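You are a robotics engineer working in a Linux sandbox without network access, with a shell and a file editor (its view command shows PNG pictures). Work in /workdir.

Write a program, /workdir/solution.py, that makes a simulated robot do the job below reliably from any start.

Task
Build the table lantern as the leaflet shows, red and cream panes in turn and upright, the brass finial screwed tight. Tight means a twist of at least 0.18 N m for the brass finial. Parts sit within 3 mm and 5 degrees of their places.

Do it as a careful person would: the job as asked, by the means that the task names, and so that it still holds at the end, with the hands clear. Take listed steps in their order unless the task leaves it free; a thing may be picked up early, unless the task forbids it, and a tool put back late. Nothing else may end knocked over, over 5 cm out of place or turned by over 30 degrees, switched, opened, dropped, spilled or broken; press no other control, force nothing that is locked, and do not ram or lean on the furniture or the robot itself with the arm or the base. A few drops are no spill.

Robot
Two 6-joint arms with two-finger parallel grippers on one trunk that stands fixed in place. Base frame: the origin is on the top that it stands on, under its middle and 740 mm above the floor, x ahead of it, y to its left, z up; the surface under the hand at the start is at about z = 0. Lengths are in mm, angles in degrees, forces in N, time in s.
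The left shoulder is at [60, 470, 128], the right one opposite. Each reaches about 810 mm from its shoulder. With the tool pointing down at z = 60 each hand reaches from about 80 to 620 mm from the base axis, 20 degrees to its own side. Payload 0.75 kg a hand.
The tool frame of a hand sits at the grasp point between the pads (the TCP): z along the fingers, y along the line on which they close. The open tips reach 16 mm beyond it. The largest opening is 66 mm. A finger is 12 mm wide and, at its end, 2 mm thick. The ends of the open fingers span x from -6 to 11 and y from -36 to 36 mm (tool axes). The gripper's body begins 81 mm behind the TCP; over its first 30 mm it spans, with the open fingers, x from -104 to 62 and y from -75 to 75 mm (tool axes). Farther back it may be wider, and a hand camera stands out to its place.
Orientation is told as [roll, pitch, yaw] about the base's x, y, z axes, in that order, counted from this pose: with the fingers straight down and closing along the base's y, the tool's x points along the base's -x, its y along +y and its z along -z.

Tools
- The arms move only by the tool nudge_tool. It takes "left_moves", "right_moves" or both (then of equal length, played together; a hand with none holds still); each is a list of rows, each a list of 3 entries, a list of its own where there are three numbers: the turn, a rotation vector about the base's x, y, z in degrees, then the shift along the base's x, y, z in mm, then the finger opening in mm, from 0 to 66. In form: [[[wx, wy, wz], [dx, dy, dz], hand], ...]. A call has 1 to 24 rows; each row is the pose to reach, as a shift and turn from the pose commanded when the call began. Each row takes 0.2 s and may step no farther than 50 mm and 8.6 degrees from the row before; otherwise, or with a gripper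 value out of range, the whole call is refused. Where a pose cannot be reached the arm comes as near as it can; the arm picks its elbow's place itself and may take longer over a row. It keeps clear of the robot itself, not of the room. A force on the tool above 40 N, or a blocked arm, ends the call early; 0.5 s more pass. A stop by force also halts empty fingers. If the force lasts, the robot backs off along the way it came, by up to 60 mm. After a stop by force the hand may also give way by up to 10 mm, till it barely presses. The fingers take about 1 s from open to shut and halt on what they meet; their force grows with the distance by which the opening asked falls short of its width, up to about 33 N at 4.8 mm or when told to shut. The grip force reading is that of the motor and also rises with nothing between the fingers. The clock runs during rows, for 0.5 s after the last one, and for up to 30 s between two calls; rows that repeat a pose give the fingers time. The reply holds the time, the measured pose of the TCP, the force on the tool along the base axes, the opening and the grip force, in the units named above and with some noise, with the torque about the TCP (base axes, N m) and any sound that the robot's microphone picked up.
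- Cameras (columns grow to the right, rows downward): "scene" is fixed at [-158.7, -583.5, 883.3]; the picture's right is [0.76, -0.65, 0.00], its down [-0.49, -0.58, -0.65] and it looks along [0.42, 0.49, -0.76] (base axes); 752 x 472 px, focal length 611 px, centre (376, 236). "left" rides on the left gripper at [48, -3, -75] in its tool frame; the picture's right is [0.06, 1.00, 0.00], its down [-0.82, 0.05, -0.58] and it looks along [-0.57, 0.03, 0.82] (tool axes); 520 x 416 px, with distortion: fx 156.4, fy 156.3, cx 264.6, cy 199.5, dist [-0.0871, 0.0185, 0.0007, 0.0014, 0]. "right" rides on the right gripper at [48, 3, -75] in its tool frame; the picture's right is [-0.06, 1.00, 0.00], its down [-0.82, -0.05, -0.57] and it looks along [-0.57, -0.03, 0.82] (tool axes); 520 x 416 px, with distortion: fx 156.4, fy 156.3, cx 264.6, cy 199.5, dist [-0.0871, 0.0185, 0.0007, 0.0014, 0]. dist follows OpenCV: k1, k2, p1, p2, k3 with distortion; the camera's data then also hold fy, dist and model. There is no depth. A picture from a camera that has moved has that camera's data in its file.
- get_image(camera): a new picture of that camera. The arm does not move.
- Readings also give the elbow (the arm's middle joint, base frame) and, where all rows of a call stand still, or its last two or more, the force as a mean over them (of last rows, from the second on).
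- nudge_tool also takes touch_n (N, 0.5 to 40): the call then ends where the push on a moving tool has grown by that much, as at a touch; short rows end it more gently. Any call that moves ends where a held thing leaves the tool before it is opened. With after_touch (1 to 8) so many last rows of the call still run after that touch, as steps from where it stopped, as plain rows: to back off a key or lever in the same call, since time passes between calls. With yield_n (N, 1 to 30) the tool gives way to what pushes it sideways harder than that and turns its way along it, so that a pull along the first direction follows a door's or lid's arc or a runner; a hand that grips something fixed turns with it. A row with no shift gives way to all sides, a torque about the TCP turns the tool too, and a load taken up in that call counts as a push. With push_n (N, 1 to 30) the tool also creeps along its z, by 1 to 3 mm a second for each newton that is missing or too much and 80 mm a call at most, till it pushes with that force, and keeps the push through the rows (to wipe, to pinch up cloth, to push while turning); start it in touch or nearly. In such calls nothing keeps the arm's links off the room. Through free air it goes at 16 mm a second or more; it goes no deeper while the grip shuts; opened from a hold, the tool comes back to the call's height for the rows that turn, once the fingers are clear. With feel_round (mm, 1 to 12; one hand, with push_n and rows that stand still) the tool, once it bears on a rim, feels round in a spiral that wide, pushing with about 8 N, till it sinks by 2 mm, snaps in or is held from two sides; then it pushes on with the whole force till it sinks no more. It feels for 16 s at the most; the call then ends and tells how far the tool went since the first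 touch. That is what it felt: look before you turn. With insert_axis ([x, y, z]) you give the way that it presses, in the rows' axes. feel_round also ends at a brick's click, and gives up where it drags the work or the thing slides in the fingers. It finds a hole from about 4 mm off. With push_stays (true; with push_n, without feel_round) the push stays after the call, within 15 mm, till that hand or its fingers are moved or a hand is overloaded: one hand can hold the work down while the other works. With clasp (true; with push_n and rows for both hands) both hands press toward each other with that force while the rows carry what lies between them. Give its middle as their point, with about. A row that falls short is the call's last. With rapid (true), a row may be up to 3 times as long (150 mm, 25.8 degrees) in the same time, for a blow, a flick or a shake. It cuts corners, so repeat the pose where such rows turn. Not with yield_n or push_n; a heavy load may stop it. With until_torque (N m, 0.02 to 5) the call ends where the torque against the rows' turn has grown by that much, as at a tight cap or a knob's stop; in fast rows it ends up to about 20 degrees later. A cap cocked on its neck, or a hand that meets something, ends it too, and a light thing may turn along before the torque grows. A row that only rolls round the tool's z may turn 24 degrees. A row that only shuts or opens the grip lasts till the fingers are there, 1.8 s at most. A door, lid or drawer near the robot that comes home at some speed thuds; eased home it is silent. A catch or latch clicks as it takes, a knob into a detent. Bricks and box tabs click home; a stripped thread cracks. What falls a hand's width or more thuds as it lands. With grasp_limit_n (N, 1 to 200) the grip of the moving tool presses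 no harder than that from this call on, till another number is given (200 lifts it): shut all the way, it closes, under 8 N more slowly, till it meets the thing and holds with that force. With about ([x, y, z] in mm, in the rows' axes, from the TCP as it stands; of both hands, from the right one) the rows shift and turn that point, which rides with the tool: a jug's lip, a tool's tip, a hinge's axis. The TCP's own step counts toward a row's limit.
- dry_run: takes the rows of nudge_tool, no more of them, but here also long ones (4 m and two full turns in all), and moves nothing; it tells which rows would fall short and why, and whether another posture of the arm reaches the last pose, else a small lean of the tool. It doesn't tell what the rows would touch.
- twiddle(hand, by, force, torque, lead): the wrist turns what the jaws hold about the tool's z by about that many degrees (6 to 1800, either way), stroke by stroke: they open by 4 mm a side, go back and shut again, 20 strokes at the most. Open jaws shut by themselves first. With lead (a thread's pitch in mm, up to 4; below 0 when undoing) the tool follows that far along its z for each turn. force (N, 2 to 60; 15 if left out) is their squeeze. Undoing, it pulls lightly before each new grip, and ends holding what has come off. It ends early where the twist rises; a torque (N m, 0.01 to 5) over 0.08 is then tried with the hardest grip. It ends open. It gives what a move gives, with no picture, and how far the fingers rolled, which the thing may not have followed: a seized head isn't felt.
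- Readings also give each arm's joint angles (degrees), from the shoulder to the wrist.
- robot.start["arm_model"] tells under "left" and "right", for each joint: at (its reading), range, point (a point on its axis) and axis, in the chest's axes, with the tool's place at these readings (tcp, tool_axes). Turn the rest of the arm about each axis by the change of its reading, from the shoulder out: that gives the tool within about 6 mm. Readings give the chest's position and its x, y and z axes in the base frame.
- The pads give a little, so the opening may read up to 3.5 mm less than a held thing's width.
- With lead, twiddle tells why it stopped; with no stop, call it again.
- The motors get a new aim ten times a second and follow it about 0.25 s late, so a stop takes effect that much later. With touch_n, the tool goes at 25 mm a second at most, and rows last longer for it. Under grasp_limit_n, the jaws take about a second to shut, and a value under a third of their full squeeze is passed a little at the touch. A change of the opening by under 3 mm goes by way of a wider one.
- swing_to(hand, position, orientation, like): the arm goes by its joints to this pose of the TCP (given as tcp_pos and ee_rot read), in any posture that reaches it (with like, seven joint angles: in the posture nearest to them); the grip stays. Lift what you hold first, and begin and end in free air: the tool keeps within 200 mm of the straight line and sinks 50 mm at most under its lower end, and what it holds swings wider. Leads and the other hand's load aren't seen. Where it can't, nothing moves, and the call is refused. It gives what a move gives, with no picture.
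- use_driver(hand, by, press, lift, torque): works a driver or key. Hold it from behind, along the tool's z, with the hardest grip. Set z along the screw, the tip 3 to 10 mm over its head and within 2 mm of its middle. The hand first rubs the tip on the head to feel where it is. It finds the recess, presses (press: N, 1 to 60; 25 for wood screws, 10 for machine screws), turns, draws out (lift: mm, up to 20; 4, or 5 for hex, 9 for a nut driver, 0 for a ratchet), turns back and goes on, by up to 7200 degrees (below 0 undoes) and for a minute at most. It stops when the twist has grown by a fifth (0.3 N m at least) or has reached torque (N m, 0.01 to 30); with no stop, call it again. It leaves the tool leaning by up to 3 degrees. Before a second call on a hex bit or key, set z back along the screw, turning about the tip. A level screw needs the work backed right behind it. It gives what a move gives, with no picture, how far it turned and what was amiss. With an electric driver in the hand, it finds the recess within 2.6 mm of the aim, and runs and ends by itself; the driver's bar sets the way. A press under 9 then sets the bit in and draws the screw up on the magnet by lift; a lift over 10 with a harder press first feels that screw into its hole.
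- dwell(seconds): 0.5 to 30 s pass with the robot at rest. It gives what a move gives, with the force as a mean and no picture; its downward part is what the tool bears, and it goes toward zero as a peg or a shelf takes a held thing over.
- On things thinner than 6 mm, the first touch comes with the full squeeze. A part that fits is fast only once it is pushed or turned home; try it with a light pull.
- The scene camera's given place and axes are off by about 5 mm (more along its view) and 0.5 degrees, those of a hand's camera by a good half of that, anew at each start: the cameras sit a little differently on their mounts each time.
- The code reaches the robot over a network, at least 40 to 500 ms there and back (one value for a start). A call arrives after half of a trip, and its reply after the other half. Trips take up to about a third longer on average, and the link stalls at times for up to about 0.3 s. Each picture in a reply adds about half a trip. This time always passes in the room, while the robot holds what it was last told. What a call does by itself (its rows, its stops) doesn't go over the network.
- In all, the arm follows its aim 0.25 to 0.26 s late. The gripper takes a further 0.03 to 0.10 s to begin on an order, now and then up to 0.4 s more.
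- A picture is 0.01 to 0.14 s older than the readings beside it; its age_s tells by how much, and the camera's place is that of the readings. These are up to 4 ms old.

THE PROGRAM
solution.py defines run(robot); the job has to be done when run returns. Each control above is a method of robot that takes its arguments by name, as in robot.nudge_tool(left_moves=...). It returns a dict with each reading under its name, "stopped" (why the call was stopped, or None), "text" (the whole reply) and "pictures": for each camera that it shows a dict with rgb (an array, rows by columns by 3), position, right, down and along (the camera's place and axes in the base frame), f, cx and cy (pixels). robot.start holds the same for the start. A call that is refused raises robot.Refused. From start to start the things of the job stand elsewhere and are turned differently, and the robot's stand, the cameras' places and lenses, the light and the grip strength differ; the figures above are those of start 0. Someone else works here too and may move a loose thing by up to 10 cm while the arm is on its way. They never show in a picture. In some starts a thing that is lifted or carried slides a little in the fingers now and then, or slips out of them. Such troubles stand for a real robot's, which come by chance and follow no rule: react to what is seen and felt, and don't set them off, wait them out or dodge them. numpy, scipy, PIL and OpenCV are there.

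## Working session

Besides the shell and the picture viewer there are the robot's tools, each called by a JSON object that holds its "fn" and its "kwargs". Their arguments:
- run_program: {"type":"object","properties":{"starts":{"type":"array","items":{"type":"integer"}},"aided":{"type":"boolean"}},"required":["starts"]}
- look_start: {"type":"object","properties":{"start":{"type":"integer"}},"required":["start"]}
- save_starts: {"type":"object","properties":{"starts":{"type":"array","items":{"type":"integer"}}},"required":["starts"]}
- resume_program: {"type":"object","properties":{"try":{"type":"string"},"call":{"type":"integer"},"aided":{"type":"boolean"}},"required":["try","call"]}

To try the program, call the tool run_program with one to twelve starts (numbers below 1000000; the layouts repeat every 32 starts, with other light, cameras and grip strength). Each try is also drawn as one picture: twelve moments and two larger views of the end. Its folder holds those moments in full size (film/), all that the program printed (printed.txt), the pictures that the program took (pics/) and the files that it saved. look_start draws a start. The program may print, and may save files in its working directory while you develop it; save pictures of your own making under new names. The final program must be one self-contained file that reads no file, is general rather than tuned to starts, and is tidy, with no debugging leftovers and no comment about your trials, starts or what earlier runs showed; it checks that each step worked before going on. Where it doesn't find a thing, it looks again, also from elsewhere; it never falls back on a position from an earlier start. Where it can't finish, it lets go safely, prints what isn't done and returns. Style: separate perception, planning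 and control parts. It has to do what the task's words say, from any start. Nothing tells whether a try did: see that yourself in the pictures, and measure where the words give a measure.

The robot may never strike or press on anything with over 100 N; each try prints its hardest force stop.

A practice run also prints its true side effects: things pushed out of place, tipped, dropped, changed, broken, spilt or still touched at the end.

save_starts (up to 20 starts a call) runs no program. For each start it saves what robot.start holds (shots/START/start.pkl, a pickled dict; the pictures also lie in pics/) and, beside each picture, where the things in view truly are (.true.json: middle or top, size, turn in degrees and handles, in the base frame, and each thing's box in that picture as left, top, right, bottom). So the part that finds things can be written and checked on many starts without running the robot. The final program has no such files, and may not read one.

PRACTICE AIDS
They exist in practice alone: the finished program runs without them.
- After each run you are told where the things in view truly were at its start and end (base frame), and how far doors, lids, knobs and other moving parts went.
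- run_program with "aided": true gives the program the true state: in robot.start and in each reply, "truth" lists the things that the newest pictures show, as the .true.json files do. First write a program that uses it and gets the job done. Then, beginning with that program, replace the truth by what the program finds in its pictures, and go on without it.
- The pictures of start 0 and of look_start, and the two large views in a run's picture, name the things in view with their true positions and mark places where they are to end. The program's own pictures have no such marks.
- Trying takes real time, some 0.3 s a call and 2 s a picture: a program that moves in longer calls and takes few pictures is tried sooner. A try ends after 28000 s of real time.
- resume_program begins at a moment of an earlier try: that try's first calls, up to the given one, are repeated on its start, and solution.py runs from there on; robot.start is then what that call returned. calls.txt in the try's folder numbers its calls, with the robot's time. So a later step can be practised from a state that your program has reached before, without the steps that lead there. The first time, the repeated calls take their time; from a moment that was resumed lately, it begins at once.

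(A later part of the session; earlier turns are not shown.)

```bash
cd /workdir; sed -n '/ADD finial/,$p' runs/016_start103/out.txt | grep -v -e settle -e "^right_" -e chest -e elbow| cut -c1-260; for d in runs/016_*; do echo $d; grep -E "TAP finial|twiddle|MEM|TROUBLE|FOUND AG" $d/out.txt | cut -c1-250; done
```

```text
#450 t852 ADD finial [388.67  91.94] [209.38  -0.27] left 1.13 0.0
#452 t859 went right [ 299.9 -446.4  240. ] [ 0.1   0.07  0.18 -1.34  0.25  0.68]
#454 t866 went left [388.67  91.94  73.  ] [ 0.35 -0.05  0.1  -0.28 -0.66 -3.19]
#455 t866 track finial 0.47 57 [-0.02  0.02  0.   -0.07  0.64 -0.12]
#457 t869 track finial 0.47 52 [-0.01 -0.06  0.   -0.11 -0.16 -0.03]
#460 t875 GRASP finial [ 0.16 -0.13 -0.03 -0.18 -0.25 -1.12] width 24.6
#461 t878 LIFT finial left [-0.06 -0.11  0.01  0.38 -0.62  0.49] [-0.03 -0.03  0.15  0.05 -0.01 -0.06] [ 0.   -8.73 -4.93 -0.08  0.03  0.  ]
#462 t878 held finial [0.55 0.57 0.45 0.57] 29 [ 0.01 -0.01 -0.   -0.07  0.02 -0.06]
#463 t883 went left [209.43  -0.32 208.07] [ 0.08  0.01 -0.1   0.9  -0.77 -1.27]
#464 t883 held finial [0.5  0.51 0.44 0.4 ] 29 [-0.   -0.01  0.   -0.02 -0.   -0.02]
#464 t883 track base 0.62 149 [-0.13 -0.09 -0.05  1.38 -0.8  -0.03]
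#464 t883   own roof 0.63 149 [-0.37  0.04  0.   -0.04 -0.01  0.13]
#466 t887 held finial [0.57 0.59 0.59 0.44] 29 [ 0.01 -0.03 -0.   -0.02  0.01 -0.  ]
#466 t887 track base 0.6 131 [ 0.02  0.18  0.06 -0.12  0.5   0.12]
#466 t887   own roof 0.6 131 [-0.06  0.14 -0.04 -0.02  0.03  0.08]
#475 t903 held finial [0.55 0.57 0.57 0.58] 29 [ 0.   -0.03 -0.   -0.02  0.01 -0.03]
#475 t903 track base 0.6 126 [0.06 0.01 0.02 0.09 0.52 0.03]
#475 t903   own roof 0.6 126 [ 0.13  0.13  0.06  0.08 -0.06  0.  ]
#475 t903 TAP finial [0. 0.] [-0.23  0.09 13.17] [-0.15 -0.21  6.75] [ 0.13 -0.37 -0.19 -0.19 -0.58  6.71]
#475 t903   TRUE [209.0, 1.0, 189.0] [170.0, 207.0] tilt 0 yaw -7.0 mine [210.83  -0.38 187.78] -25.17
#477 t906 held finial [0.5  0.51 0.51 0.5 ] 29 [-0.    0.03  0.   -0.08 -0.   -0.09]
#477 t906 track base 0.61 123 [ 0.01 -0.01 -0.01 -0.05 -0.35 -0.13]
#477 t906   own roof 0.61 123 [ 0.06  0.07  0.01  0.02 -0.02  0.  ]
#477 t906 SEATED finial [-0.92 -0.37 -0.03 -0.46 -1.06  5.25]
#477 t906   TRUE [209.0, 0.0, 187.0] [168.0, 206.0] tilt 0 yaw -8.0 mine [210.61  -0.87 186.18] -25.0
#477 t906 CHECKPOINT 99
#479 t970 twiddle [  -0.86   -0.46 -139.97   -1.3     2.27    0.1 ] time_s: 970.4
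left_tcp_pos: [210.2, 1.4, 178.4]
left_ee_rot: [-0.7, 0.8, 134.8]
left_ft_force: [0.6, 1.3, -0.8]
left_mean force: [-0.6, 3.2, -1.48]
left_ft_torque: [0.15, 0.07, 0.0]
left_width: 58.1
left_grasp_force: 0.0
left_joint angles: [72.6, 27.3, 0.0, 60.6, -1.0, 91.6, -152.6]
fingers rolled: 341.0
strokes: 7
#483 t975 track base 0.55 242 [-0.11 -0.4  -0.09 -0.33 -1.05  0.3 ]
#483 t975   own finial 0.51 56 [ 0.03 -0.3  -0.   -0.81  0.29  0.15]
#483 t975 LEFT finial [-0.1  -0.29  0.   -0.61  0.61  0.15]
#483 t975   TRUE [208.0, 0.0, 186.0] [168.0, 205.0] tilt 0 yaw 24.0 mine [208.88  -0.17 181.39] -25.06
#483 t975 CHECKPOINT 18
#486 t988 went left [299.9 446.6 240. ] [ 0.72  1.24 -0.25 -0.24  0.11 11.29]
#486 t988 MEM 169 CPU 45.19
runs/016_start101
#496 t875 TAP finial [0. 0.] [-0.09 -0.06 12.2 ] [-0.32 -0.25  5.35] [ 0.77  0.06 -0.14 -0.21 -0.15  5.2 ]
#500 t932 twiddle [ -1.24  -0.49 -41.26  -1.02   0.46  42.38] time_s: 931.7
#506 t944 MEM 169 CPU 48.2
runs/016_start102
#487 t902 TAP finial [0. 0.] [-0.46 -0.6  12.97] [-0.21 -0.92  5.49] [-0.55  0.1  -0.48 -0.41 -0.51  5.29]
#491 t943 twiddle [  -1.04   -3.3  -175.84    0.55   -2.48    5.9 ] time_s: 942.8
#497 t957 MEM 169 CPU 46.03
runs/016_start103
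#475 t903 TAP finial [0. 0.] [-0.23  0.09 13.17] [-0.15 -0.21  6.75] [ 0.13 -0.37 -0.19 -0.19 -0.58  6.71]
#479 t970 twiddle [  -0.86   -0.46 -139.97   -1.3     2.27    0.1 ] time_s: 970.4
#486 t988 MEM 169 CPU 45.19
runs/016_start104
#83 t170 TROUBLE the candle is not where it was
#92 t190 FOUND AGAIN candle [271.65 486.44]
#517 t916 TAP finial [0. 0.] [-0.49  0.53 12.92] [-0.22  0.42  5.8 ] [ 0.46  0.04 -0.16  0.09 -0.29  5.32]
#521 t982 twiddle [  -0.33    0.09 -175.65    0.74    3.27   -8.32] time_s: 982.0
#528 t1000 MEM 164 CPU 53.64
runs/016_start105
#496 t870 TAP finial [0. 0.] [ 0.16  0.77 14.43] [0.35 0.51 5.51] [ 0.03  0.09 -0.08  0.5   0.12  5.58]
#500 t957 twiddle [   0.18    0.45 -150.57    0.38   -0.05   12.89] time_s: 956.7
#507 t974 MEM 174 CPU 47.42
runs/016_start106
#500 t917 TAP finial [0. 0.] [ 0.03  0.26 14.21] [ 0.2  -0.65  6.01] [-0.02 -0.28  0.54 -0.14 -0.47  5.45]
#504 t985 twiddle [  3.58  -7.11 174.69   0.6    2.99   2.22] time_s: 985.4
#511 t1004 MEM 176 CPU 51.26
runs/016_start107
#433 t938 TROUBLE the crown frame is not where it was
#442 t960 FOUND AGAIN crown frame [329.54 353.41]
#515 t1126 TAP finial [0. 0.] [ 0.12 -0.07 12.04] [ 0.67 -0.78  6.33] [ 0.15 -0.11 -0.03  0.11 -0.64  5.15]
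#519 t1205 twiddle [  -1.12    1.6  -150.51    0.13    0.71   18.62] time_s: 1204.7
#526 t1224 MEM 168 CPU 49.18
runs/016_start108
#386 t796 TROUBLE the post does not go into its place
#386 t796 MEM 173 CPU 34.83
runs/016_start109
#357 t718 TROUBLE the post does not go into its place
#357 t718 MEM 175 CPU 31.12
runs/016_start27
#470 t977 TAP finial [0. 0.] [-0.32  0.19 13.95] [ 0.6  -0.7   4.63] [ 0.6   0.32  0.11 -0.06 -0.3   4.68]
#474 t1045 twiddle [   0.35   -1.35 -156.97   -0.08   -1.4     3.55] time_s: 1045.0
#481 t1064 MEM 169 CPU 44.7
```

```bash
cd /workdir; wc -l src/* dev/*.py; cat src/00_head.py src/25_parts.py src/60_arm.py
```

```text
    12 src/00_head.py
    94 src/10_geometry.py
    44 src/15_chain.py
    99 src/20_shapes.py
   133 src/25_parts.py
    31 src/27_hand.py
   197 src/30_fit.py
    76 src/35_calibration.py
    89 src/45_bench.py
   132 src/48_find.py
   200 src/50_plan.py
   147 src/60_arm.py
   147 src/70_hands.py
   100 src/75_scout.py
   100 src/80_job.py
     7 dev/big.py
     4 dev/build.py
    26 dev/cal1.py
    15 dev/cal2.py
    22 dev/cal3.py
    25 dev/cal4.py
    13 dev/cal5.py
    11 dev/cal6.py
     3 dev/ed.py
    27 dev/ex10.py
    35 dev/ex11.py
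    29 dev/ex12.py
    37 dev/ex13.py
    16 dev/ex14.py
    31 dev/ex8.py
    20 dev/ex9.py
    35 dev/exbase.py
    26 dev/exlib.py
    52 dev/fing.py
     7 dev/geo.py
    61 dev/geo2.py
    75 dev/harness.py
    10 dev/j10.py
    14 dev/j2.py
     6 dev/j3.py
    12 dev/j4.py
     8 dev/j5.py
    10 dev/j6.py
     6 dev/j7.py
    10 dev/j8.py
    16 dev/j9.py
    29 dev/joints.py
    26 dev/kin.py
    22 dev/lay.py
    87 dev/lib.py
    20 dev/map.py
    11 dev/mont.py
    11 dev/moved.py
    15 dev/plot.py
    14 dev/show.py
    28 dev/simplan.py
    18 dev/slips.py
    18 dev/t.py
    15 dev/t1.py
    14 dev/t2.py
    14 dev/t3.py
     7 dev/t4.py
     9 dev/t5.py
    16 dev/tfind.py
  2644 total
"""Builds the table lantern: candle, shade, six posts, six panes, crown frame, roof and finial.

Lengths are in mm and angles in degrees. A pose is a 4 x 4 matrix.
"""
import functools
import itertools
from dataclasses import dataclass

import cv2
import numpy as np

cv2.setNumThreads(1)
WIDE_OPEN = 66.0
DECK = 24.0
RACK_TOP = 20.0
SOCKET = 14.0
POST_CIRCLE = 70.0
POST_SHOULDER = 104.5


def hole_frame(index):
    return level(polar(POST_CIRCLE, 60 * index, DECK))


def slot_frame(index):
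    return level(polar(POST_CIRCLE * np.sqrt(0.75), 60 * index + 30, DECK), 60 * index + 120)


def base_shape():
    shape = Shape().outline(hexagon(88.9, DECK), 16).prism(hexagon(88.9, DECK), 0).prism(hexagon(93.5, 8), 0)
    shape.outline(hexagon(93.6, 8.9), 7).outline(hexagon(91.25, 11.6), 7, 1)
    for index in range(6):
        shape.circle(hole_frame(index)[:3, 3], 4.8, 10, 1)
        shape.outline(carry(slot_frame(index), rectangle(54, 5.4, 0)), [10, 1], 1)
    return shape.circle((DECK + 8) * Z, 21.7, 24).circle((DECK + 8) * Z, 18.7, 24)


def candle_shape():
    shape = Shape().circle(38 * Z, 18, 30).circle(0 * Z, 18, 24).flank((18, 0), (18, 38), 8).drum(18, 0, 38)
    return shape.flank((2, 39), (3.8, 44), 2).circle(44 * Z, 3.8, 10).flank((3.8, 44), (0.3, 56), 4).drum(1, 38, 56)


def shade_shape():
    shape = Shape().circle(66 * Z, 26, 36).circle(66 * Z, 23.5, 30).circle(0 * Z, 26, 24)
    return shape.flank((26, 0), (26, 66), 10).drum(26, 0, 66)


def post_shape():
    shape = Shape().flank((7.2, SOCKET), (7.2, POST_SHOULDER), 10).drum(7.3, SOCKET, POST_SHOULDER)
    shape.circle(POST_SHOULDER * Z, 7.2, 20).circle(SOCKET * Z, 7.2, 18).circle(POST_SHOULDER * Z, 4.1, 12)
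    return shape.flank((4.1, POST_SHOULDER), (4.1, 109), 2).flank((4.1, 109), (1.2, 114), 2).drum(3.2, 0, 112)


def pane_shape():
    shape = Shape().outline(rectangle(52.5, 5, 104), [12, 2]).prism(rectangle(52.5, 5, 104), 0)
    for corner in rectangle(52.5, 5, 0):
        shape.line(corner, corner + 104 * Z, 8)
    for corner in rectangle(44, 5, 0):
        shape.line(corner + 20 * Z, corner + 88 * Z, 6).line(corner + 88 * Z, corner * Y + 88 * Z, 4)
    return shape


def crown_shape():
    shape = Shape().outline(hexagon(82.4, 10), 10).outline(hexagon(82.4, 0), 8).outline(hexagon(57.8, 10), 6)
    for angle in range(0, 360, 60):
        shape.circle(polar(POST_CIRCLE, angle, 10), 4.2, 10)
    shape.flank((8, 12), (8, 46), 6).circle(46 * Z, 8, 14).circle(10 * Z, 8, 12).flank((2.8, 47), (2.8, 56), 3)
    return shape.prism(hexagon(82.4, 10), 0).drum(8, 10, 46).drum(2.8, 46, 58)


def roof_shape():
    shape = Shape().outline(hexagon(99, 9), 14).circle(42 * Z, 15, 20).circle(42 * Z, 8.5, 14).circle(33 * Z, 15, 16)
    for angle in range(0, 360, 60):
        for side in (1.3, -1.3):
            eave, knee, top = carry(level(yaw=angle), [(99, side, 10.3), (60, side, 16.6), (15.5, side, 35.2)])
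            shape.line(eave, knee, 4).line(knee, top, 4)
    return shape.prism(hexagon(99, 9), 0).prism(hexagon(57, 15), 0).prism(hexagon(34, 24), 0).drum(15, 33, 42)


def finial_shape():
    shape = Shape().circle(14.3 * Z, 13, 24).circle(0 * Z, 13, 24).circle(26.3 * Z, 8.5, 14)
    shape.flank((13, 0), (13, 14.3), 3).flank((13, 14.3), (6, 21), 3).flank((6, 23), (8.5, 26.3), 2)
    shape.flank((8.5, 26.3), (6, 32), 2).flank((6, 32), (0.5, 37), 3)
    return shape.drum(13, 0, 14.3).drum(7, 21, 30).drum(1, 30, 37)


def rack_shape(length, width):
    top = rectangle(length, width, RACK_TOP)
    return Shape().outline(top, 12).outline(rectangle(length, width, 0), 8).prism(top, 0)


@dataclass(eq=False)
class Kind:
    """A sort of thing and how it is handled."""

    name: str
    shape: Shape
    radius: float
    height: float
    period: float  # It looks the same after a turn by this angle.
    grip_height: float = 0
    grip_width: float = 0
    pad: tuple = (4, 0, 6)  # The point of the tool that goes to the grip height on the thing's axis.
    opening: float = WIDE_OPEN
    weight: float = 0  # In N.
    seats: tuple = ()


def rack_seats(columns, rows):
    return tuple(level((x, y, RACK_TOP - SOCKET)) for x in columns for y in rows)


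ROUND = 15
FINGERTIP = (4.5, 0, 11)
BASE = Kind("base", base_shape(), 94, 32, 60, 29.5, 43.5, FINGERTIP, weight=3.4)
CANDLE = Kind("candle", candle_shape(), 18, 56, ROUND, 27, 36, opening=56, weight=0.3)
SHADE = Kind("shade", shade_shape(), 26, 66, ROUND, 55, 52, weight=0.3)
POST = Kind("post", post_shape(), 7.5, 114, ROUND, 93, 14.5, opening=30)
PANE = Kind("pane", pane_shape(), 27, 104, 180, 95, 5, opening=20)
CROWN = Kind("crown frame", crown_shape(), 83, 58, 60, 33, 16, opening=36, weight=1.0)
ROOF = Kind("roof", roof_shape(), 99, 42, 60, 38.5, 30, FINGERTIP, opening=48, weight=1.0)
FINIAL = Kind("finial", finial_shape(), 13, 37, ROUND, 7.5, 26, (0, 0, 11), opening=46, weight=0.4)
POST_RACK = Kind("post rack", rack_shape(130, 90), 79, RACK_TOP, 180, seats=rack_seats((-45, 0, 45), (-25, 25)))
PANE_RACK = Kind("pane rack", rack_shape(145, 145), 103, RACK_TOP, 180, seats=rack_seats((-35, 35), (-52, 0, 52)))
LEAFLET = Shape().prism(rectangle(200, 480, 330) + 95 * X, -100)
PANE_COLOURS = ("red", "cream")
# The small things, with the room that each needs beside the base in order to be picked up when its turn comes.
SMALL = {CANDLE: 15, SHADE: 15, FINIAL: 75}

# Where the parts belong, in the base's frame.
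SEATS = {CANDLE: [level(DECK * Z)], SHADE: [level(DECK * Z)],
         POST: [raised(hole_frame(index), -SOCKET) for index in range(6)],
         PANE: [raised(slot_frame(index), -SOCKET) for index in range(6)],
         CROWN: [level(114.5 * Z)], ROOF: [level(120 * Z)], FINIAL: [level(162 * Z)]}


class Thing:
    """One thing on the table, or seated in another."""

    def __init__(self, kind, seat, holder=None):
        self.kind, self.seat, self.holder, self.colour = kind, seat, holder, None

    @property
    def frame(self):
        return self.seat if self.holder is None else self.holder.frame @ self.seat
# ======================================================================================
# Control: one arm
# ======================================================================================

class Arm:
    """Moves a hand to true poses. The joints are soft: each command allows for their sag and their friction."""

    SHOULDER = 1
    SOFTNESS = np.array([0.04, 0.038, 0.018, 0.05, 0.05, 0.0])  # Degrees for 1 N on a lever of 1 mm a degree.
    UNBORNE_WEIGHT = 4.2  # What the motors leave of the arm's own weight, in N at the gripper.
    FRICTION = np.array([0.14, 0.13, 0.12, 0.14, 0.24, 0.18])  # How far a joint trails, in degrees, without sag.
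    CREEP = np.array([0.27, 0.03, 0.17, 0.31, 0.33, 0.25])  # The share of a smaller drive that a joint creeps by.

    def __init__(self, robot, hand):
        self.robot, self.hand = robot, hand
        self.chain = Chain(robot.start, hand)
        self.side = 1 if hand == "left" else -1
        self._read(robot.start)
        self.aim, self.opening, self.load = self.reading, WIDE_OPEN, 0.0
        view = View(robot.start["pictures"][hand])
        self.rigging, self.rigging_steps = inverse(self.reading) @ view.pose, []
        self.calibration = Calibration(self.chain, view, self.rigging, self.width)

    @property
    def tool(self):
        return self.calibration.tool(self.joints)

    frame = tool

    def _read(self, reply):
        roll, pitch, yaw = reply[self.hand + "_ee_rot"]
        turned = pose(turn=pitch * Y) @ pose(turn=roll * X) @ FINGERS_DOWN
        self.reading = level(reply[self.hand + "_tcp_pos"], yaw) @ turned
        self.joints = self.chain.solve(self.reading)
        self.width, self.reply = reply[self.hand + "_width"], reply

    def _check(self, reply, aim):
        self._read(reply)
        self.aim = aim
        if reply["stopped"] or "out of reach" in reply["text"]:
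            self.aim = self.reading
            raise Trouble(f"the {self.hand} arm stopped short: {reply['stopped'] or 'out of reach'}")

    def reset_aim(self):
        """Rows count from the commanded pose, which no reading tells; a swing on the spot sets it."""
        position, yaw = self.reading[:3, 3] + 10 * Z, yaw_of(self.reading @ FINGERS_DOWN)
        reply = self.robot.swing_to(hand=self.hand, position=position.tolist(), orientation=[0, 0, yaw])
        self._check(reply, pointing(position, yaw))

    def look(self):
        view = View(self.robot.get_image(camera=self.hand)["pictures"][self.hand])
        self.rigging_steps.append(step_between(self.rigging, inverse(self.reading) @ view.pose))
        self.joints = self.chain.solve(view.pose @ inverse(nudged(self.rigging, np.median(self.rigging_steps, 0))))
        self.calibration.mask_fingers(view, self.width)
        view.pose = self.calibration.camera(self.joints)
        note_view(view)  #DBG
        return view

    def _send(self, commands, **options):
        """Plays joint commands as rows."""
        poses = [self.aim]
        for command in commands:
            start, step = poses[-1], step_between(poses[-1], self.chain.forward(command))
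            count = int(max(norm(step[:3]) / 8.4, norm(step[3:]) / 48)) + 1
            poses += [nudged(start, step * (k + 1) / count) for k in range(count)]
        for chunk in np.array_split(poses[1:], (len(poses) + 22) // 24):
            steps = [step_between(self.aim, target) for target in chunk]
            rows = [[step[:3].tolist(), step[3:].tolist(), float(self.opening)] for step in steps]
            self._check(self.robot.nudge_tool(**{self.hand + "_moves": rows}, **options), chunk[-1])

    def _balance(self, joints):
        """The command under which the joints rest at these angles, and how much more it takes to move them."""
        sag = -self.UNBORNE_WEIGHT * self.SOFTNESS * self.chain.slopes(joints, -100 * Z)[5]
        burden = -self.load * self.SOFTNESS * self.chain.slopes(joints, 20 * Z)[5] if self.load else 0
        return joints - sag - burden, self.FRICTION + 0.76 * np.abs(sag + 0.2 * burden)

    def _route(self, targets, pace):
        """Joint angles row by row, with the tool going straight from pose to pose and slowing at each."""
        route, here = [self.joints], self.tool
        for index, target in enumerate(within_reach(self, target) for target in targets):
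            length = way_length(self, here, target)
            if length < 1.5 and index + 1 < len(targets):
                continue
            rows = int(length / pace) + 1
            shares = np.arange(1, rows + 1) / rows
            if length / rows > 5:
                shares = np.r_[shares[:-1], 1 - np.array([0.45, 0.15, 0]) / rows]
            route += [self.calibration.joints(tool) for tool in way(self, here, target, shares)]
            here = target
        return route

    def move(self, *targets, pace=30.0):
        """Goes through the poses, at pace mm a row."""
        route = self._route(targets, pace)
        lead, commands = np.zeros(6), []
        for before, joints in zip(route, route[1:]):
            lead = np.clip(lead + (joints - before) / 0.15, -1, 1)
            rest, friction = self._balance(joints)
            commands.append(rest + lead * friction)
        self._send([*commands, commands[-1], commands[-1], rest])

    def _inch(self, step):
        """Turns the joints by a small step; the smallest are crept, with a drive below the friction."""
        rest, friction = self._balance(self.joints)
        drive = np.sign(step) * np.minimum(np.abs(step) / self.CREEP, np.abs(step) + friction)
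        self._send([rest + share * drive for share in (0.7, 1, 1, 1, 1)] + [rest + step])

    def settle(self, target, point, tolerance, hover=0.0):
        """Brings a point of the tool to its place, or so far above it that the shoulder alone can dip it there."""
        goal = self.calibration.joints(target)
        slopes = self.chain.slopes(goal, point)
        rise = slopes[5, self.SHOULDER]
        goal[self.SHOULDER] += hover / rise
        across = slopes - np.outer(slopes[:, self.SHOULDER] / rise, slopes[5])
        for _ in range(7):
            step = goal - self.joints
            error, height = across @ step, slopes[5] @ step
            dbg('  settle', error[:5], height)  #DBG
            if norm(error[:3]) < 0.3 + tolerance / 2 and norm(error[3:]) < 3:
                if norm(error[3:]) < tolerance and abs(height) < 1.3:
                    return
                step[:5] = np.linalg.solve(across.T @ across + np.eye(6), across.T @ error)[:5]
                step[self.SHOULDER] = (height - slopes[5] @ step) / rise * (abs(height) > 1.0)
            self._inch(step)

    def dip(self, depth, point):
        """Lowers a point of the tool with the shoulder alone, while friction holds the other joints still."""
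        rest, friction = self._balance(self.joints)
        step = -depth / self.chain.slopes(self.joints, point)[5, self.SHOULDER] * np.eye(6)[self.SHOULDER]
        shares = (0.25, 0.5, 0.75, 1, 1, 1)
        self._send([rest + np.sign(step) * friction + share * step for share in shares] + [rest + step])

    def holds(self, kind):
        return self.width > max(kind.grip_width - 6, 2) and "left the tool" not in self.reply["text"]

    def relax(self):
        """Stops pushing against whatever the hand touches."""
        self._send([self._balance(self.joints)[0]])

    def grip(self, opening):
        self.opening = opening
        self._send([self.chain.solve(self.aim)])

    def twiddle(self, **options):
        self._read(self.robot.twiddle(hand=self.hand, **options))
        self.aim, self.opening = self.reading, min(self.width, WIDE_OPEN)
        return self.reply
```

```bash
cd /workdir; cat src/70_hands.py src/75_scout.py src/80_job.py
```

```text
# ======================================================================================
# Control: taking and placing
# ======================================================================================

# How far above its seat a part first meets what guides it there.
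ENTRY = {CANDLE: 8, SHADE: 8, POST: SOCKET, PANE: SOCKET, CROWN: 9.5, ROOF: 7.5, FINIAL: 10.5}
COVERS = (CROWN, ROOF)  # In the fingers, these hide the lantern from the camera.
# Where a part is tried, beside the place that the pictures tell, until it goes in.
TAPS = [np.zeros(3), *(polar(radius, angle) for radius, angles in ((1.2, (0, 180, 90, 270)), (0, (0,)),
        (2.3, (0, 180, 45, 225, 135, 315, 90, 270))) for angle in angles)]


class Missing(Trouble):
    """A thing is not where it was."""

    def __init__(self, thing, where):
        super().__init__(f"the {thing.kind.name} is not {where}")
        self.thing = thing


class Hands:
    """Both arms. One works at a time, while the other waits at its own side."""

    def __init__(self, arms, bench):
        self.arms, self.bench, self.parked = arms, bench, set()

    def _go(self, arm, goal):
        held = self.bench.held_by(arm)
        skins = [np.pad(carry(thing.seat, thing.kind.shape.skin), ((0, 0), (0, 1))) for thing in held]
        skin = np.vstack([hand_skin(round(max(arm.width, arm.opening))), *skins])
        arm.move(*plan_route(arm, goal, skin, Room(self.bench.obstacles(*held))))
        dbg('went', arm.hand, goal[:3, 3], step_between(goal, arm.tool))  #DBG

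    def park(self, arm):
        if arm not in self.parked:
            self._go(arm, pointing(arm.chain.shoulder * (1, 0.95, 0) + (240, 0, 240), 0))
            self.parked.add(arm)

    def travel(self, arm, goal):
        for other in self.arms:
            if other is not arm:
                self.park(other)
        self.parked.discard(arm)
        self._go(arm, goal)

    def _see(self, arm, thing):
        if not self.bench.track(arm.look(), thing):
            raise Missing(thing, "where it was")

    def _watch(self, arm, thing, anchor=None):
        view = arm.look()
        if not arm.holds(thing.kind):
            raise Missing(thing, "in the fingers")
        self.bench.track_held(view, thing)
        if anchor and thing.kind not in COVERS and not self.bench.track(view, anchor):
            dbg('ANCHOR UNSEEN')  #DBG

    def inspect(self, arm, thing, tool):
        self.travel(arm, tool)
        self._see(arm, thing)

    def take(self, thing, transfer):
        arm, kind = transfer.arm, thing.kind

        def above(height):
            return raised(thing.frame @ transfer.grasp, height)

        clear = kind.height - kind.grip_height + 25
        arm.opening = kind.opening
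        self.travel(arm, above(clear))
        self._see(arm, thing)
        arm.move(above(clear - 5), above(3 if kind.pad[2] > 8 else 0), pace=12)
        self._see(arm, thing)
        arm.settle(above(0), kind.pad, 0.9)
        drift = step_between(np.eye(4), inverse(arm.tool) @ above(0))
        arm.grip(0)
        dbg('GRASP', kind.name, drift, 'width', arm.width)  #DBG
        thing.holder, thing.seat = arm, pose(drift[3:] * (1, 0, 1), drift[1] * Y) @ inverse(transfer.grasp)
        arm.load = kind.weight
        goal = raised(arm.tool, 30)
        arm.move(goal, pace=6)
        dbg('LIFT', kind.name, arm.hand, step_between(goal, arm.tool), arm.calibration.joints(goal) - arm.joints, arm.chain.slopes(arm.joints, 20 * Z)[5])  #DBG
        self._watch(arm, thing)

    def _let_go(self, arm, thing, holder, seat):
        arm.load = 0.0
        arm.relax()
        arm.grip(thing.kind.opening)
        thing.holder, thing.seat = holder, seat
        arm.move(raised(arm.tool, thing.kind.height - thing.kind.grip_height + 25), pace=12)

    def stand(self, thing, spot):
        arm = thing.holder
        self.travel(arm, raised(spot, 20) @ inverse(thing.seat))
        self._watch(arm, thing)
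        arm.move(raised(spot, 4) @ inverse(thing.seat), pace=6)
        for _ in range(3):
            arm.dip(thing.frame[2, 3] + 3, thing.seat[:3, 3])
            dbg('stood', step_between(spot, thing.frame))  #DBG
            if thing.frame[2, 3] < 1.5:
                break
        self._let_go(arm, thing, None, upright(thing.frame))
        self._see(arm, thing)

    def fit(self, thing, anchor, seat):
        """Brings the held thing to a seat, which is given in the frame of the anchor."""
        arm, kind, entry = thing.holder, thing.kind, ENTRY[thing.kind]

        def above(height, aside=(0, 0, 0)):
            return raised(level(aside) @ anchor.frame @ seat, height) @ inverse(thing.seat)

        def offset():
            return step_between(anchor.frame @ seat, thing.frame)

        clear, aside = {SHADE: 72, ROOF: 65}.get(kind, entry + 18), np.zeros(3)
        if kind is PANE:
            inward = unit(anchor.frame[:3, 3] - (anchor.frame @ seat)[:3, 3]) * (1, 1, 0)
            aside = min((18 * inward, -22 * inward),
                        key=lambda aside: strain(arm, above(clear + 30, aside)) + aside @ inward / 100)
        self.travel(arm, above(clear, aside))
        self._watch(arm, thing, anchor)
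        arm.move(above(clear - 3, aside), above(entry + 7), above(entry + 3), pace=8)
        self._watch(arm, thing, anchor)
        for tap in carry(level(yaw=yaw_of(arm.tool)), TAPS):
            arm.settle(above(entry, tap), thing.seat[:3, 3], 0.55, hover=2.5)
            before = offset()  #DBG
            arm.dip(offset()[5] - entry + 5, thing.seat[:3, 3])
            after = offset()  #DBG
            self._watch(arm, thing, anchor)
            dbg('TAP', kind.name, tap[:2], before[3:], after[3:], offset()); truth(thing)  #DBG
            if offset()[5] < entry - 2.3 or kind is FINIAL:
                break
            arm.dip(offset()[5] - entry - 2.5, thing.seat[:3, 3])
        else:
            raise Trouble(f"the {kind.name} does not go into its place")
        arm.move(above(-3, offset()[3:] * (1, 1, 0)), pace=3)
        self._watch(arm, thing, anchor)
        dbg('SEATED', kind.name, offset()); truth(thing)  #DBG
        if kind is FINIAL:
            checkpoint(JOB[0], 99)  #DBG
            arm.relax()
            r = arm.twiddle(by=1800, lead=2, torque=0.25)
            dbg('twiddle', offset(), r['text'])  #DBG
        base = anchor.holder or anchor
        self._let_go(arm, thing, base, inverse(base.frame) @ anchor.frame @ seat)
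        self.bench.track(arm.look(), thing)
        dbg('LEFT', kind.name, offset()); truth(thing)  #DBG
# ======================================================================================
# Control: looking round
# ======================================================================================

STATIONS = ((250, 50), (400, 130), (270, 240), (110, 200), (290, 430), (400, 380))  # For the left hand.
TOURS = ((250, 90), (225, 40), (270, 0))  # Height of the hand, and how far it is turned inward.


class Scout:
    """Finds the things with the hands' cameras."""

    def __init__(self, hands):
        self.hands, self.arms, self.bench = hands, hands.arms, hands.bench

    def _tour(self, height, turn, near=None):
        """Views from all stations, or from the four nearest to a point."""
        stops = [(arm, np.array([x, arm.side * y, height])) for arm in self.arms for x, y in STATIONS[::arm.side]]
        if near is not None:
            farthest = sorted(norm(place - near) for _, place in stops)[3]
            stops = [(arm, place) for arm, place in stops if norm(place - near) <= farthest]
        shots = []
        for arm, place in stops:
            self.hands.travel(arm, pointing(place, -turn * arm.side))
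            shots.append((arm.look(), arm, arm.joints))
        note_survey(shots)  #DBG
        return shots

    def _calibrate(self, arm, frame):
        """Corrects an arm's readings from three close views of the base; gives the base's frame, if seen."""
        facing, seen = heading(frame[:3, 3] - arm.chain.shoulder), 0
        for turn, height, tilt in ((0, 150, 10), (-70, 145, 0), (70, 145, 0)):
            place = frame[:3, 3] + polar(15, facing + turn, height) - polar(15, facing)
            self.hands.travel(arm, pointing(place, facing + turn, tilt))
            view = arm.look()
            fit = seek(view, [(BASE.shape, np.eye(4))], [frame @ level(yaw=yaw) for yaw in (0, -7, 7)],
                       1.3 * ROUGH_SPREAD, 35)
            dbg('cal', fit.quality, fit.frame[:3, 3]); keep(view, fit)  #DBG
            if fit.quality > 0.45:
                sighting, seen = inverse(view.pose) @ fit.frame, seen + 1
                arm.calibration.learn(arm.joints, sighting, fit.covariance)
                frame = upright(arm.calibration.camera(arm.joints) @ sighting)
        return frame if seen >= 2 else None

    def _find_base(self, top):
        """Enters the base, and turns the arms' waists so that both arms agree on where it is."""
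        base = Thing(BASE, np.eye(4))
        frames = [find(top, self.bench, base, rough=True)]
        for arm in self.arms[::-1]:
            if frames[-1] is not None:
                frames.append(self._calibrate(arm, frames[-1]))
        if frames[-1] is not None:
            _, right, left = frames
            swings = np.radians([arm.side * np.cross(Z, left[:3, 3] - arm.chain.shoulder) for arm in self.arms])
            turns = np.linalg.solve(swings @ swings.T + 3 * np.eye(2), swings @ (left - right)[:3, 3])
            dbg('waists', turns)  #DBG
            if np.abs(turns).max() < 2.5:
                for arm, turn in zip(self.arms, turns):
                    arm.calibration.errors[0] += turn
                left = level(-turns[0] * swings[0]) @ left
            base.seat = left
            self.bench.things.append(base)

    def _enter(self, top, kind):
        """Enters a thing, with the parts that stand in it, if the views show it."""
        known, thing = self.bench.things, Thing(kind, np.eye(4))
        members = [Thing(POST if kind is POST_RACK else PANE, seat, thing) for seat in kind.seats]
        self.bench.things = [*known, thing, *members]
        thing.seat = find(top, self.bench, thing)
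        if thing.seat is None or kind is PANE_RACK and not tell_colours(top.views, self.bench, members):
            self.bench.things = known

    def take_stock(self):
        for tour in TOURS:
            shots = self._tour(*tour)
            views = [view for view, _, _ in shots]
            if not self.bench.one(BASE):
                self._find_base(TopView(views))
            if self.bench.one(BASE):
                for view, arm, joints in shots:
                    view.pose = arm.calibration.camera(joints)
                top = TopView(views)
                self.bench.leaflet = top.leaflet()
                for kind in LOOKS:
                    if not self.bench.one(kind):
                        self._enter(top, kind)
            lacking = [kind.name for kind in LOOKS if not self.bench.one(kind)]
            if not lacking:
                return
        raise Trouble("not found on the table: " + ", ".join(lacking))

    def find_again(self, thing):
        """Looks for a thing that stands somewhere else now: first round its last place, then everywhere."""
        for tour, near in [(TOURS[0], thing.frame[:3, 3]), *((tour, None) for tour in TOURS[1:])]:
            frame = find(TopView([view for view, _, _ in self._tour(*tour, near)]), self.bench, thing)
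            if frame is not None:
                turn = wrap(yaw_of(frame) - yaw_of(thing.frame), thing.kind.period)
                thing.seat = level(frame[:3, 3], yaw_of(thing.frame) + turn)
                dbg('FOUND AGAIN', thing.kind.name, frame[:2, 3])  #DBG
                return
        raise Trouble(f"the {thing.kind.name} does not stand anywhere on the table")
# ======================================================================================
# The job
# ======================================================================================

class Job:
    def __init__(self, robot):
        self.arms = [Arm(robot, hand) for hand in ("left", "right")]
        self.bench = Bench([arm.chain.shoulder for arm in self.arms])
        self.hands = Hands(self.arms, self.bench)
        self.scout = Scout(self.hands)

    def _access(self, kind, frame, *without):
        return Access(self.arms, kind, frame, Room(self.bench.obstacles(*without)))

    def _transfer(self, thing, source, target, upright_only=False):
        ends = [self._access(thing.kind, frame, thing) for frame in (source, target)]
        return plan_transfer(self.arms, thing.kind, *ends, upright_only)

    def shift(self, thing, spots):
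        for spot in spots:
            transfer = self._transfer(thing, thing.frame, spot)
            if transfer.cost < UNWORKABLE:
                dbg('SHIFT', thing.kind.name, spot[:2, 3], transfer.arm.hand, transfer.cost, 180 - tilt_of(transfer.grasp))  #DBG
                self.hands.take(thing, transfer)
                return self.hands.stand(thing, spot @ transfer.turn)
        raise Trouble(f"no hand can move the {thing.kind.name}")

    def set_out(self):
        base, site = self.bench.one(BASE), plan_site(self.arms, self.bench)
        moving = norm(step_between(upright(base.frame), site)) > 0.1
        for kind, needed in SMALL.items():
            thing = self.bench.one(kind)
            if kind.shape.gaps(thing.frame, site[:3, 3]) - BASE.radius < needed and (moving or kind is FINIAL):
                self.shift(thing, plan_spots(self.arms, self.bench, thing, site))
        if moving:
            self.shift(base, [site])

    def _choose(self, kind):
        """The next part of a kind, its seat and its Transfer, such that the rest of them can follow."""
        base = self.bench.one(BASE)
        fitted = [thing for thing in self.bench.all(kind) if thing.holder is base]
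        waiting = [thing for thing in self.bench.all(kind) if thing.holder is not base]
        taken = {int(np.argmin([norm((seat - thing.seat)[:, 3]) for seat in SEATS[kind]])): thing for thing in fitted}
        free = [index for index in range(len(SEATS[kind])) if index not in taken]
        sources = [self._access(kind, thing.frame, thing) for thing in waiting]
        targets = {index: self._access(kind, base.frame @ SEATS[kind][index]) for index in free}
        transfers = {(thing, index): plan_transfer(self.arms, kind, source, targets[index], kind is FINIAL)
                     for thing, source in zip(waiting, sources) for index in free}

        def in_turn(pairs):
            pairs = [*pairs, *((thing, index) for index, thing in taken.items())]
            return kind is not PANE or len({(PANE_COLOURS.index(thing.colour) + index) % 2 for thing, index in pairs}) == 1

        pairings = filter(in_turn, (list(zip(waiting, order)) for order in itertools.permutations(free, len(waiting))))
        pairs = min(pairings, key=lambda pairs: sum(transfers[pair].cost for pair in pairs))
        thing, index = min(pairs, key=lambda pair: transfers[pair].cost)
        return thing, SEATS[kind][index], transfers[thing, index]

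    def add(self, kind):
        base = self.bench.one(BASE)
        thing, seat, transfer = self._choose(kind)
        if transfer.cost >= UNWORKABLE and kind in SMALL:
            self.shift(thing, plan_spots(self.arms, self.bench, thing, base.frame))
            thing, seat, transfer = self._choose(kind)
        dbg('ADD', kind.name, thing.frame[:2, 3], (base.frame @ seat)[:2, 3], transfer.arm.hand, transfer.cost, 180 - tilt_of(transfer.grasp))  #DBG
        if transfer.cost >= UNWORKABLE:
            raise Trouble(f"no hand can bring the {kind.name} to its place")
        anchor = self.bench.one({ROOF: CROWN, FINIAL: ROOF}.get(kind, BASE))
        if kind in COVERS:
            self.hands.inspect(transfer.arm, anchor, raised(base.frame @ seat @ transfer.turn @ transfer.grasp, 40))
        self.hands.take(thing, transfer)
        below = np.eye(4) if anchor is base else SEATS[anchor.kind][0] @ level(yaw=60 * round(yaw_of(anchor.seat) / 60))
        self.hands.fit(thing, anchor, inverse(below) @ seat @ transfer.turn)

    def _recover(self, trouble):
        """Finds out anew where a thing is that has been moved or has left the fingers."""
        lost = [thing for arm in self.arms for thing in self.bench.held_by(arm) if not arm.holds(thing.kind)]
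        for thing in lost:
            arm = thing.holder
            thing.holder, thing.seat, arm.load = None, upright(thing.frame), 0.0
            arm.grip(thing.kind.opening)
            arm.look(); truth(thing)  #DBG
            arm.move(raised(arm.tool, 60), pace=12)
            arm.look(); truth(thing)  #DBG
        if not lost and not isinstance(trouble, Missing):
            raise trouble
        thing = lost[0] if lost else trouble.thing
        self.scout.find_again(thing.holder or thing)

    def persist(self, step, *arguments):
        for _ in range(4):
            try:
                return step(*arguments)
            except Trouble as trouble:
                dbg('TROUBLE', trouble)  #DBG
                self._recover(trouble)
        step(*arguments)


ORDER = [CANDLE, SHADE, *[POST] * 6, *[PANE] * 6, CROWN, ROOF, FINIAL]
```

```bash
cd /workdir; cat dev/harness.py dev/ex14.py dev/build.py dev/ed.py; cat dev/resume.txt
```

```text
import pickle as _pk, time as _t, builtins as _b, traceback as _tb, os as _os
np.set_printoptions(precision=2,suppress=True,linewidth=200)
class Logger:
    n=0;out=None
    def __init__(s,robot):
        s.r=robot;s.start=robot.start;s.Refused=robot.Refused;s.f=open('log.pkl','wb');Logger.out=open('out.txt','w');s.put('start',{},robot.start);s.t=0;Logger.me=s
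    def put(s,name,k,r):
        r=dict(r);r['pictures']={c:{a:b for a,b in p.items() if a!='rgb'} for c,p in (r.get('pictures') or {}).items()}
        _pk.dump((name,k,r),s.f);s.f.flush()
    def __getattr__(s,name):
        def f(**k):
            r=getattr(s.r,name)(**k);Logger.n+=1;Logger.last=r;s.put(name,k,r);s.t=r.get('time_s',s.t)
            if r.get('stopped'): dbg('STOPPED',r['stopped'])
            for l in r['text'].split('\n'):
                if any(w in l.lower() for w in('sound','heard','microphone','short','reach')) : dbg('TEXT',l[:250])
            return r
        return f
def dbg(*a):
    a=[round(float(x),2) if isinstance(x,(float,np.floating)) else x for x in a]
    _b.print(f'#{Logger.n} t{getattr(getattr(Logger,"me",None),"t",0):.0f}',*a,file=Logger.out,flush=True)
class Replay:
    class Refused(Exception): pass
    class End(BaseException): pass
    def __init__(s,run,stop=1e9):
        s.d=f'/workdir/runs/{run}';s.L=[];s.stop=stop;s.t=0;Logger.me=s;Logger.n=0
        with open(s.d+'/log.pkl','rb') as f:
            while True:
                try: s.L.append(_pk.load(f))
                except EOFError: break
        fs=sorted({int(f.split('_')[0]) for f in _os.listdir(s.d+'/pics') if f.endswith('.png')});s.no=dict(zip([i for i,l in enumerate(s.L) if l[2]['pictures']],fs))
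        s.start=s.get(0)
    def get(s,i):
        r=dict(s.L[i][2]);r['pictures']={c:{**p,'rgb':cv2.imread(f'{s.d}/pics/{s.no[i]:03d}_{c}.png')[...,::-1]} for c,p in r['pictures'].items()};return r
    def __getattr__(s,name):
        def f(**k):
            Logger.n+=1
            if Logger.n>=len(s.L) or Logger.n>s.stop or s.L[Logger.n][0]!=name: raise Replay.End(Logger.n,name)
            r=s.get(Logger.n);s.t=r.get('time_s',s.t);return r
        return f
KEPT=[]
def keep(view,fit):
    if Logger.out is not None and isinstance(Logger.me,Logger):
        with open('fits.pkl','ab') as f: _pk.dump((Logger.n,fit.edges.pixels.astype('f4'),fit.support.astype('f4')),f)
def fill(bench,lay,finial,base=None):
    T=lambda n:[level((*t['centre'][:2],t['foot_top_z'][0]),t['yaw']) for t in lay['things'] if n in t['name']]
    B=bench.things;B.append(Thing(BASE,level((*lay['base'],0),30) if base is None else base))
    for k,n in((CANDLE,'candle'),(SHADE,'shade'),(CROWN,'crown'),(ROOF,'roof')): B.append(Thing(k,T(n)[0]))
    B.append(Thing(FINIAL,level((*finial,0))))
    for rk,k,n in((POST_RACK,POST,'post'),(PANE_RACK,PANE,'pane')):
        P=T(n);l=carry(inverse(P[0]),[p[:3,3] for p in P]);r=Thing(rk,upright(P[0]@level((l.min(0)+l.max(0))/2)));B.append(r)
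        for s in rk.seats:
            t=Thing(k,s,r);B.append(t)
            if k is PANE: t.colour='red' if min(norm((t.frame-p)[:2,3]) for p in T('red'))<9 else 'cream'
    bench.leaflet=np.array([max(t.frame[0,3] for t in B)+70,80,0])
def _names(): return {k:v for k,v in globals().items() if isinstance(v,(Kind,type)) and not k.startswith('_')}
def checkpoint(job,step):
    ids={id(v):k for k,v in _names().items()}
    class P(_pk.Pickler):
        def persistent_id(s,o): return 'robot' if isinstance(o,(Logger,Replay)) else 'none' if isinstance(o,View) else ids.get(id(o))
    with open(f'ck{Logger.n}.pkl','wb') as f: P(f).dump((job,step,Logger.n))
    dbg('CHECKPOINT',step)
def restore(path,robot):
    class U(_pk.Unpickler):
        def persistent_load(s,k): return robot if k=='robot' else None if k=='none' else _names()[k]
    job,step,Logger.n=U(open(path,'rb')).load();job.bench.__dict__={**Bench([a.chain.shoulder for a in job.arms]).__dict__,**job.bench.__dict__};return job,step
JOB=[None]
def note_view(view):
    view.n=Logger.n
    if isinstance(Logger.me,Logger):
        with open('views.pkl','ab') as f: _pk.dump((Logger.n,view.pose,np.packbits(view.clear),[(t.kind.name,t.frame,getattr(t.holder,'hand',None)) for t in JOB[0].bench.things]),f)
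def truth(thing):
    c=carry(thing.frame,thing.kind.height/2*Z);T=[t for t in Logger.last.get('truth') or [] if thing.kind.name in t['name']]
    if T: t=min(T,key=lambda t:norm(t['centre']-c));dbg('  TRUE',t['centre'],t['foot_top_z'],'tilt',t['tilt'],'yaw',t['yaw'],'mine',c,yaw_of(thing.frame))
def note_survey(shots):
    if isinstance(Logger.me,Logger): _pk.dump([(v.n,a.hand,q) for v,a,q in shots],open('survey.pkl' if not _os.path.exists('survey.pkl') else f'survey{Logger.n}.pkl','wb'))
def main(robot):
    if 'arm_model' not in robot.start or robot.start['time_s']>1:
        job,step=restore(open('/workdir/dev/resume.txt').read().strip(),robot);JOB[0]=job
    else:
        JOB[0]=job=Job(robot);step=0
        for a in job.arms: a.reset_aim()
        job.scout.take_stock();checkpoint(job,0)
    for i in range(step,len(ORDER)+1):
        job.persist(job.add,ORDER[i-1]) if i else job.persist(job.set_out)
        checkpoint(job,i+1)
    for a in job.arms: job.hands.park(a)
def run(robot):
    robot=Logger(robot)
    try: main(robot)
    except Exception as e: dbg(_tb.format_exc());print('experiment ended early',e)
    import resource;dbg('MEM',resource.getrusage(0).ru_maxrss//1024,'CPU',_t.process_time())
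"""build.py [extra files]: solution.py = src + extras"""
import sys,glob
t='\n\n\n'.join(open(f).read().strip('\n') for f in sorted(glob.glob('/workdir/src/*.py'))+sys.argv[1:])+'\n'
compile(t,'solution.py','exec');open('/workdir/solution.py','w').write(t);print(len(t.splitlines()),'lines')
def sub(f,a,b,n=1):
    f='/workdir/'+f if '/' in f else __import__('glob').glob(f'/workdir/src/{f}*')[0]
    t=open(f).read();assert t.count(a)>=1,(f,a);open(f,'w').write(t.replace(a,b) if n==0 else t.replace(a,b,n))cat: dev/resume.txt: No such file or directory
```

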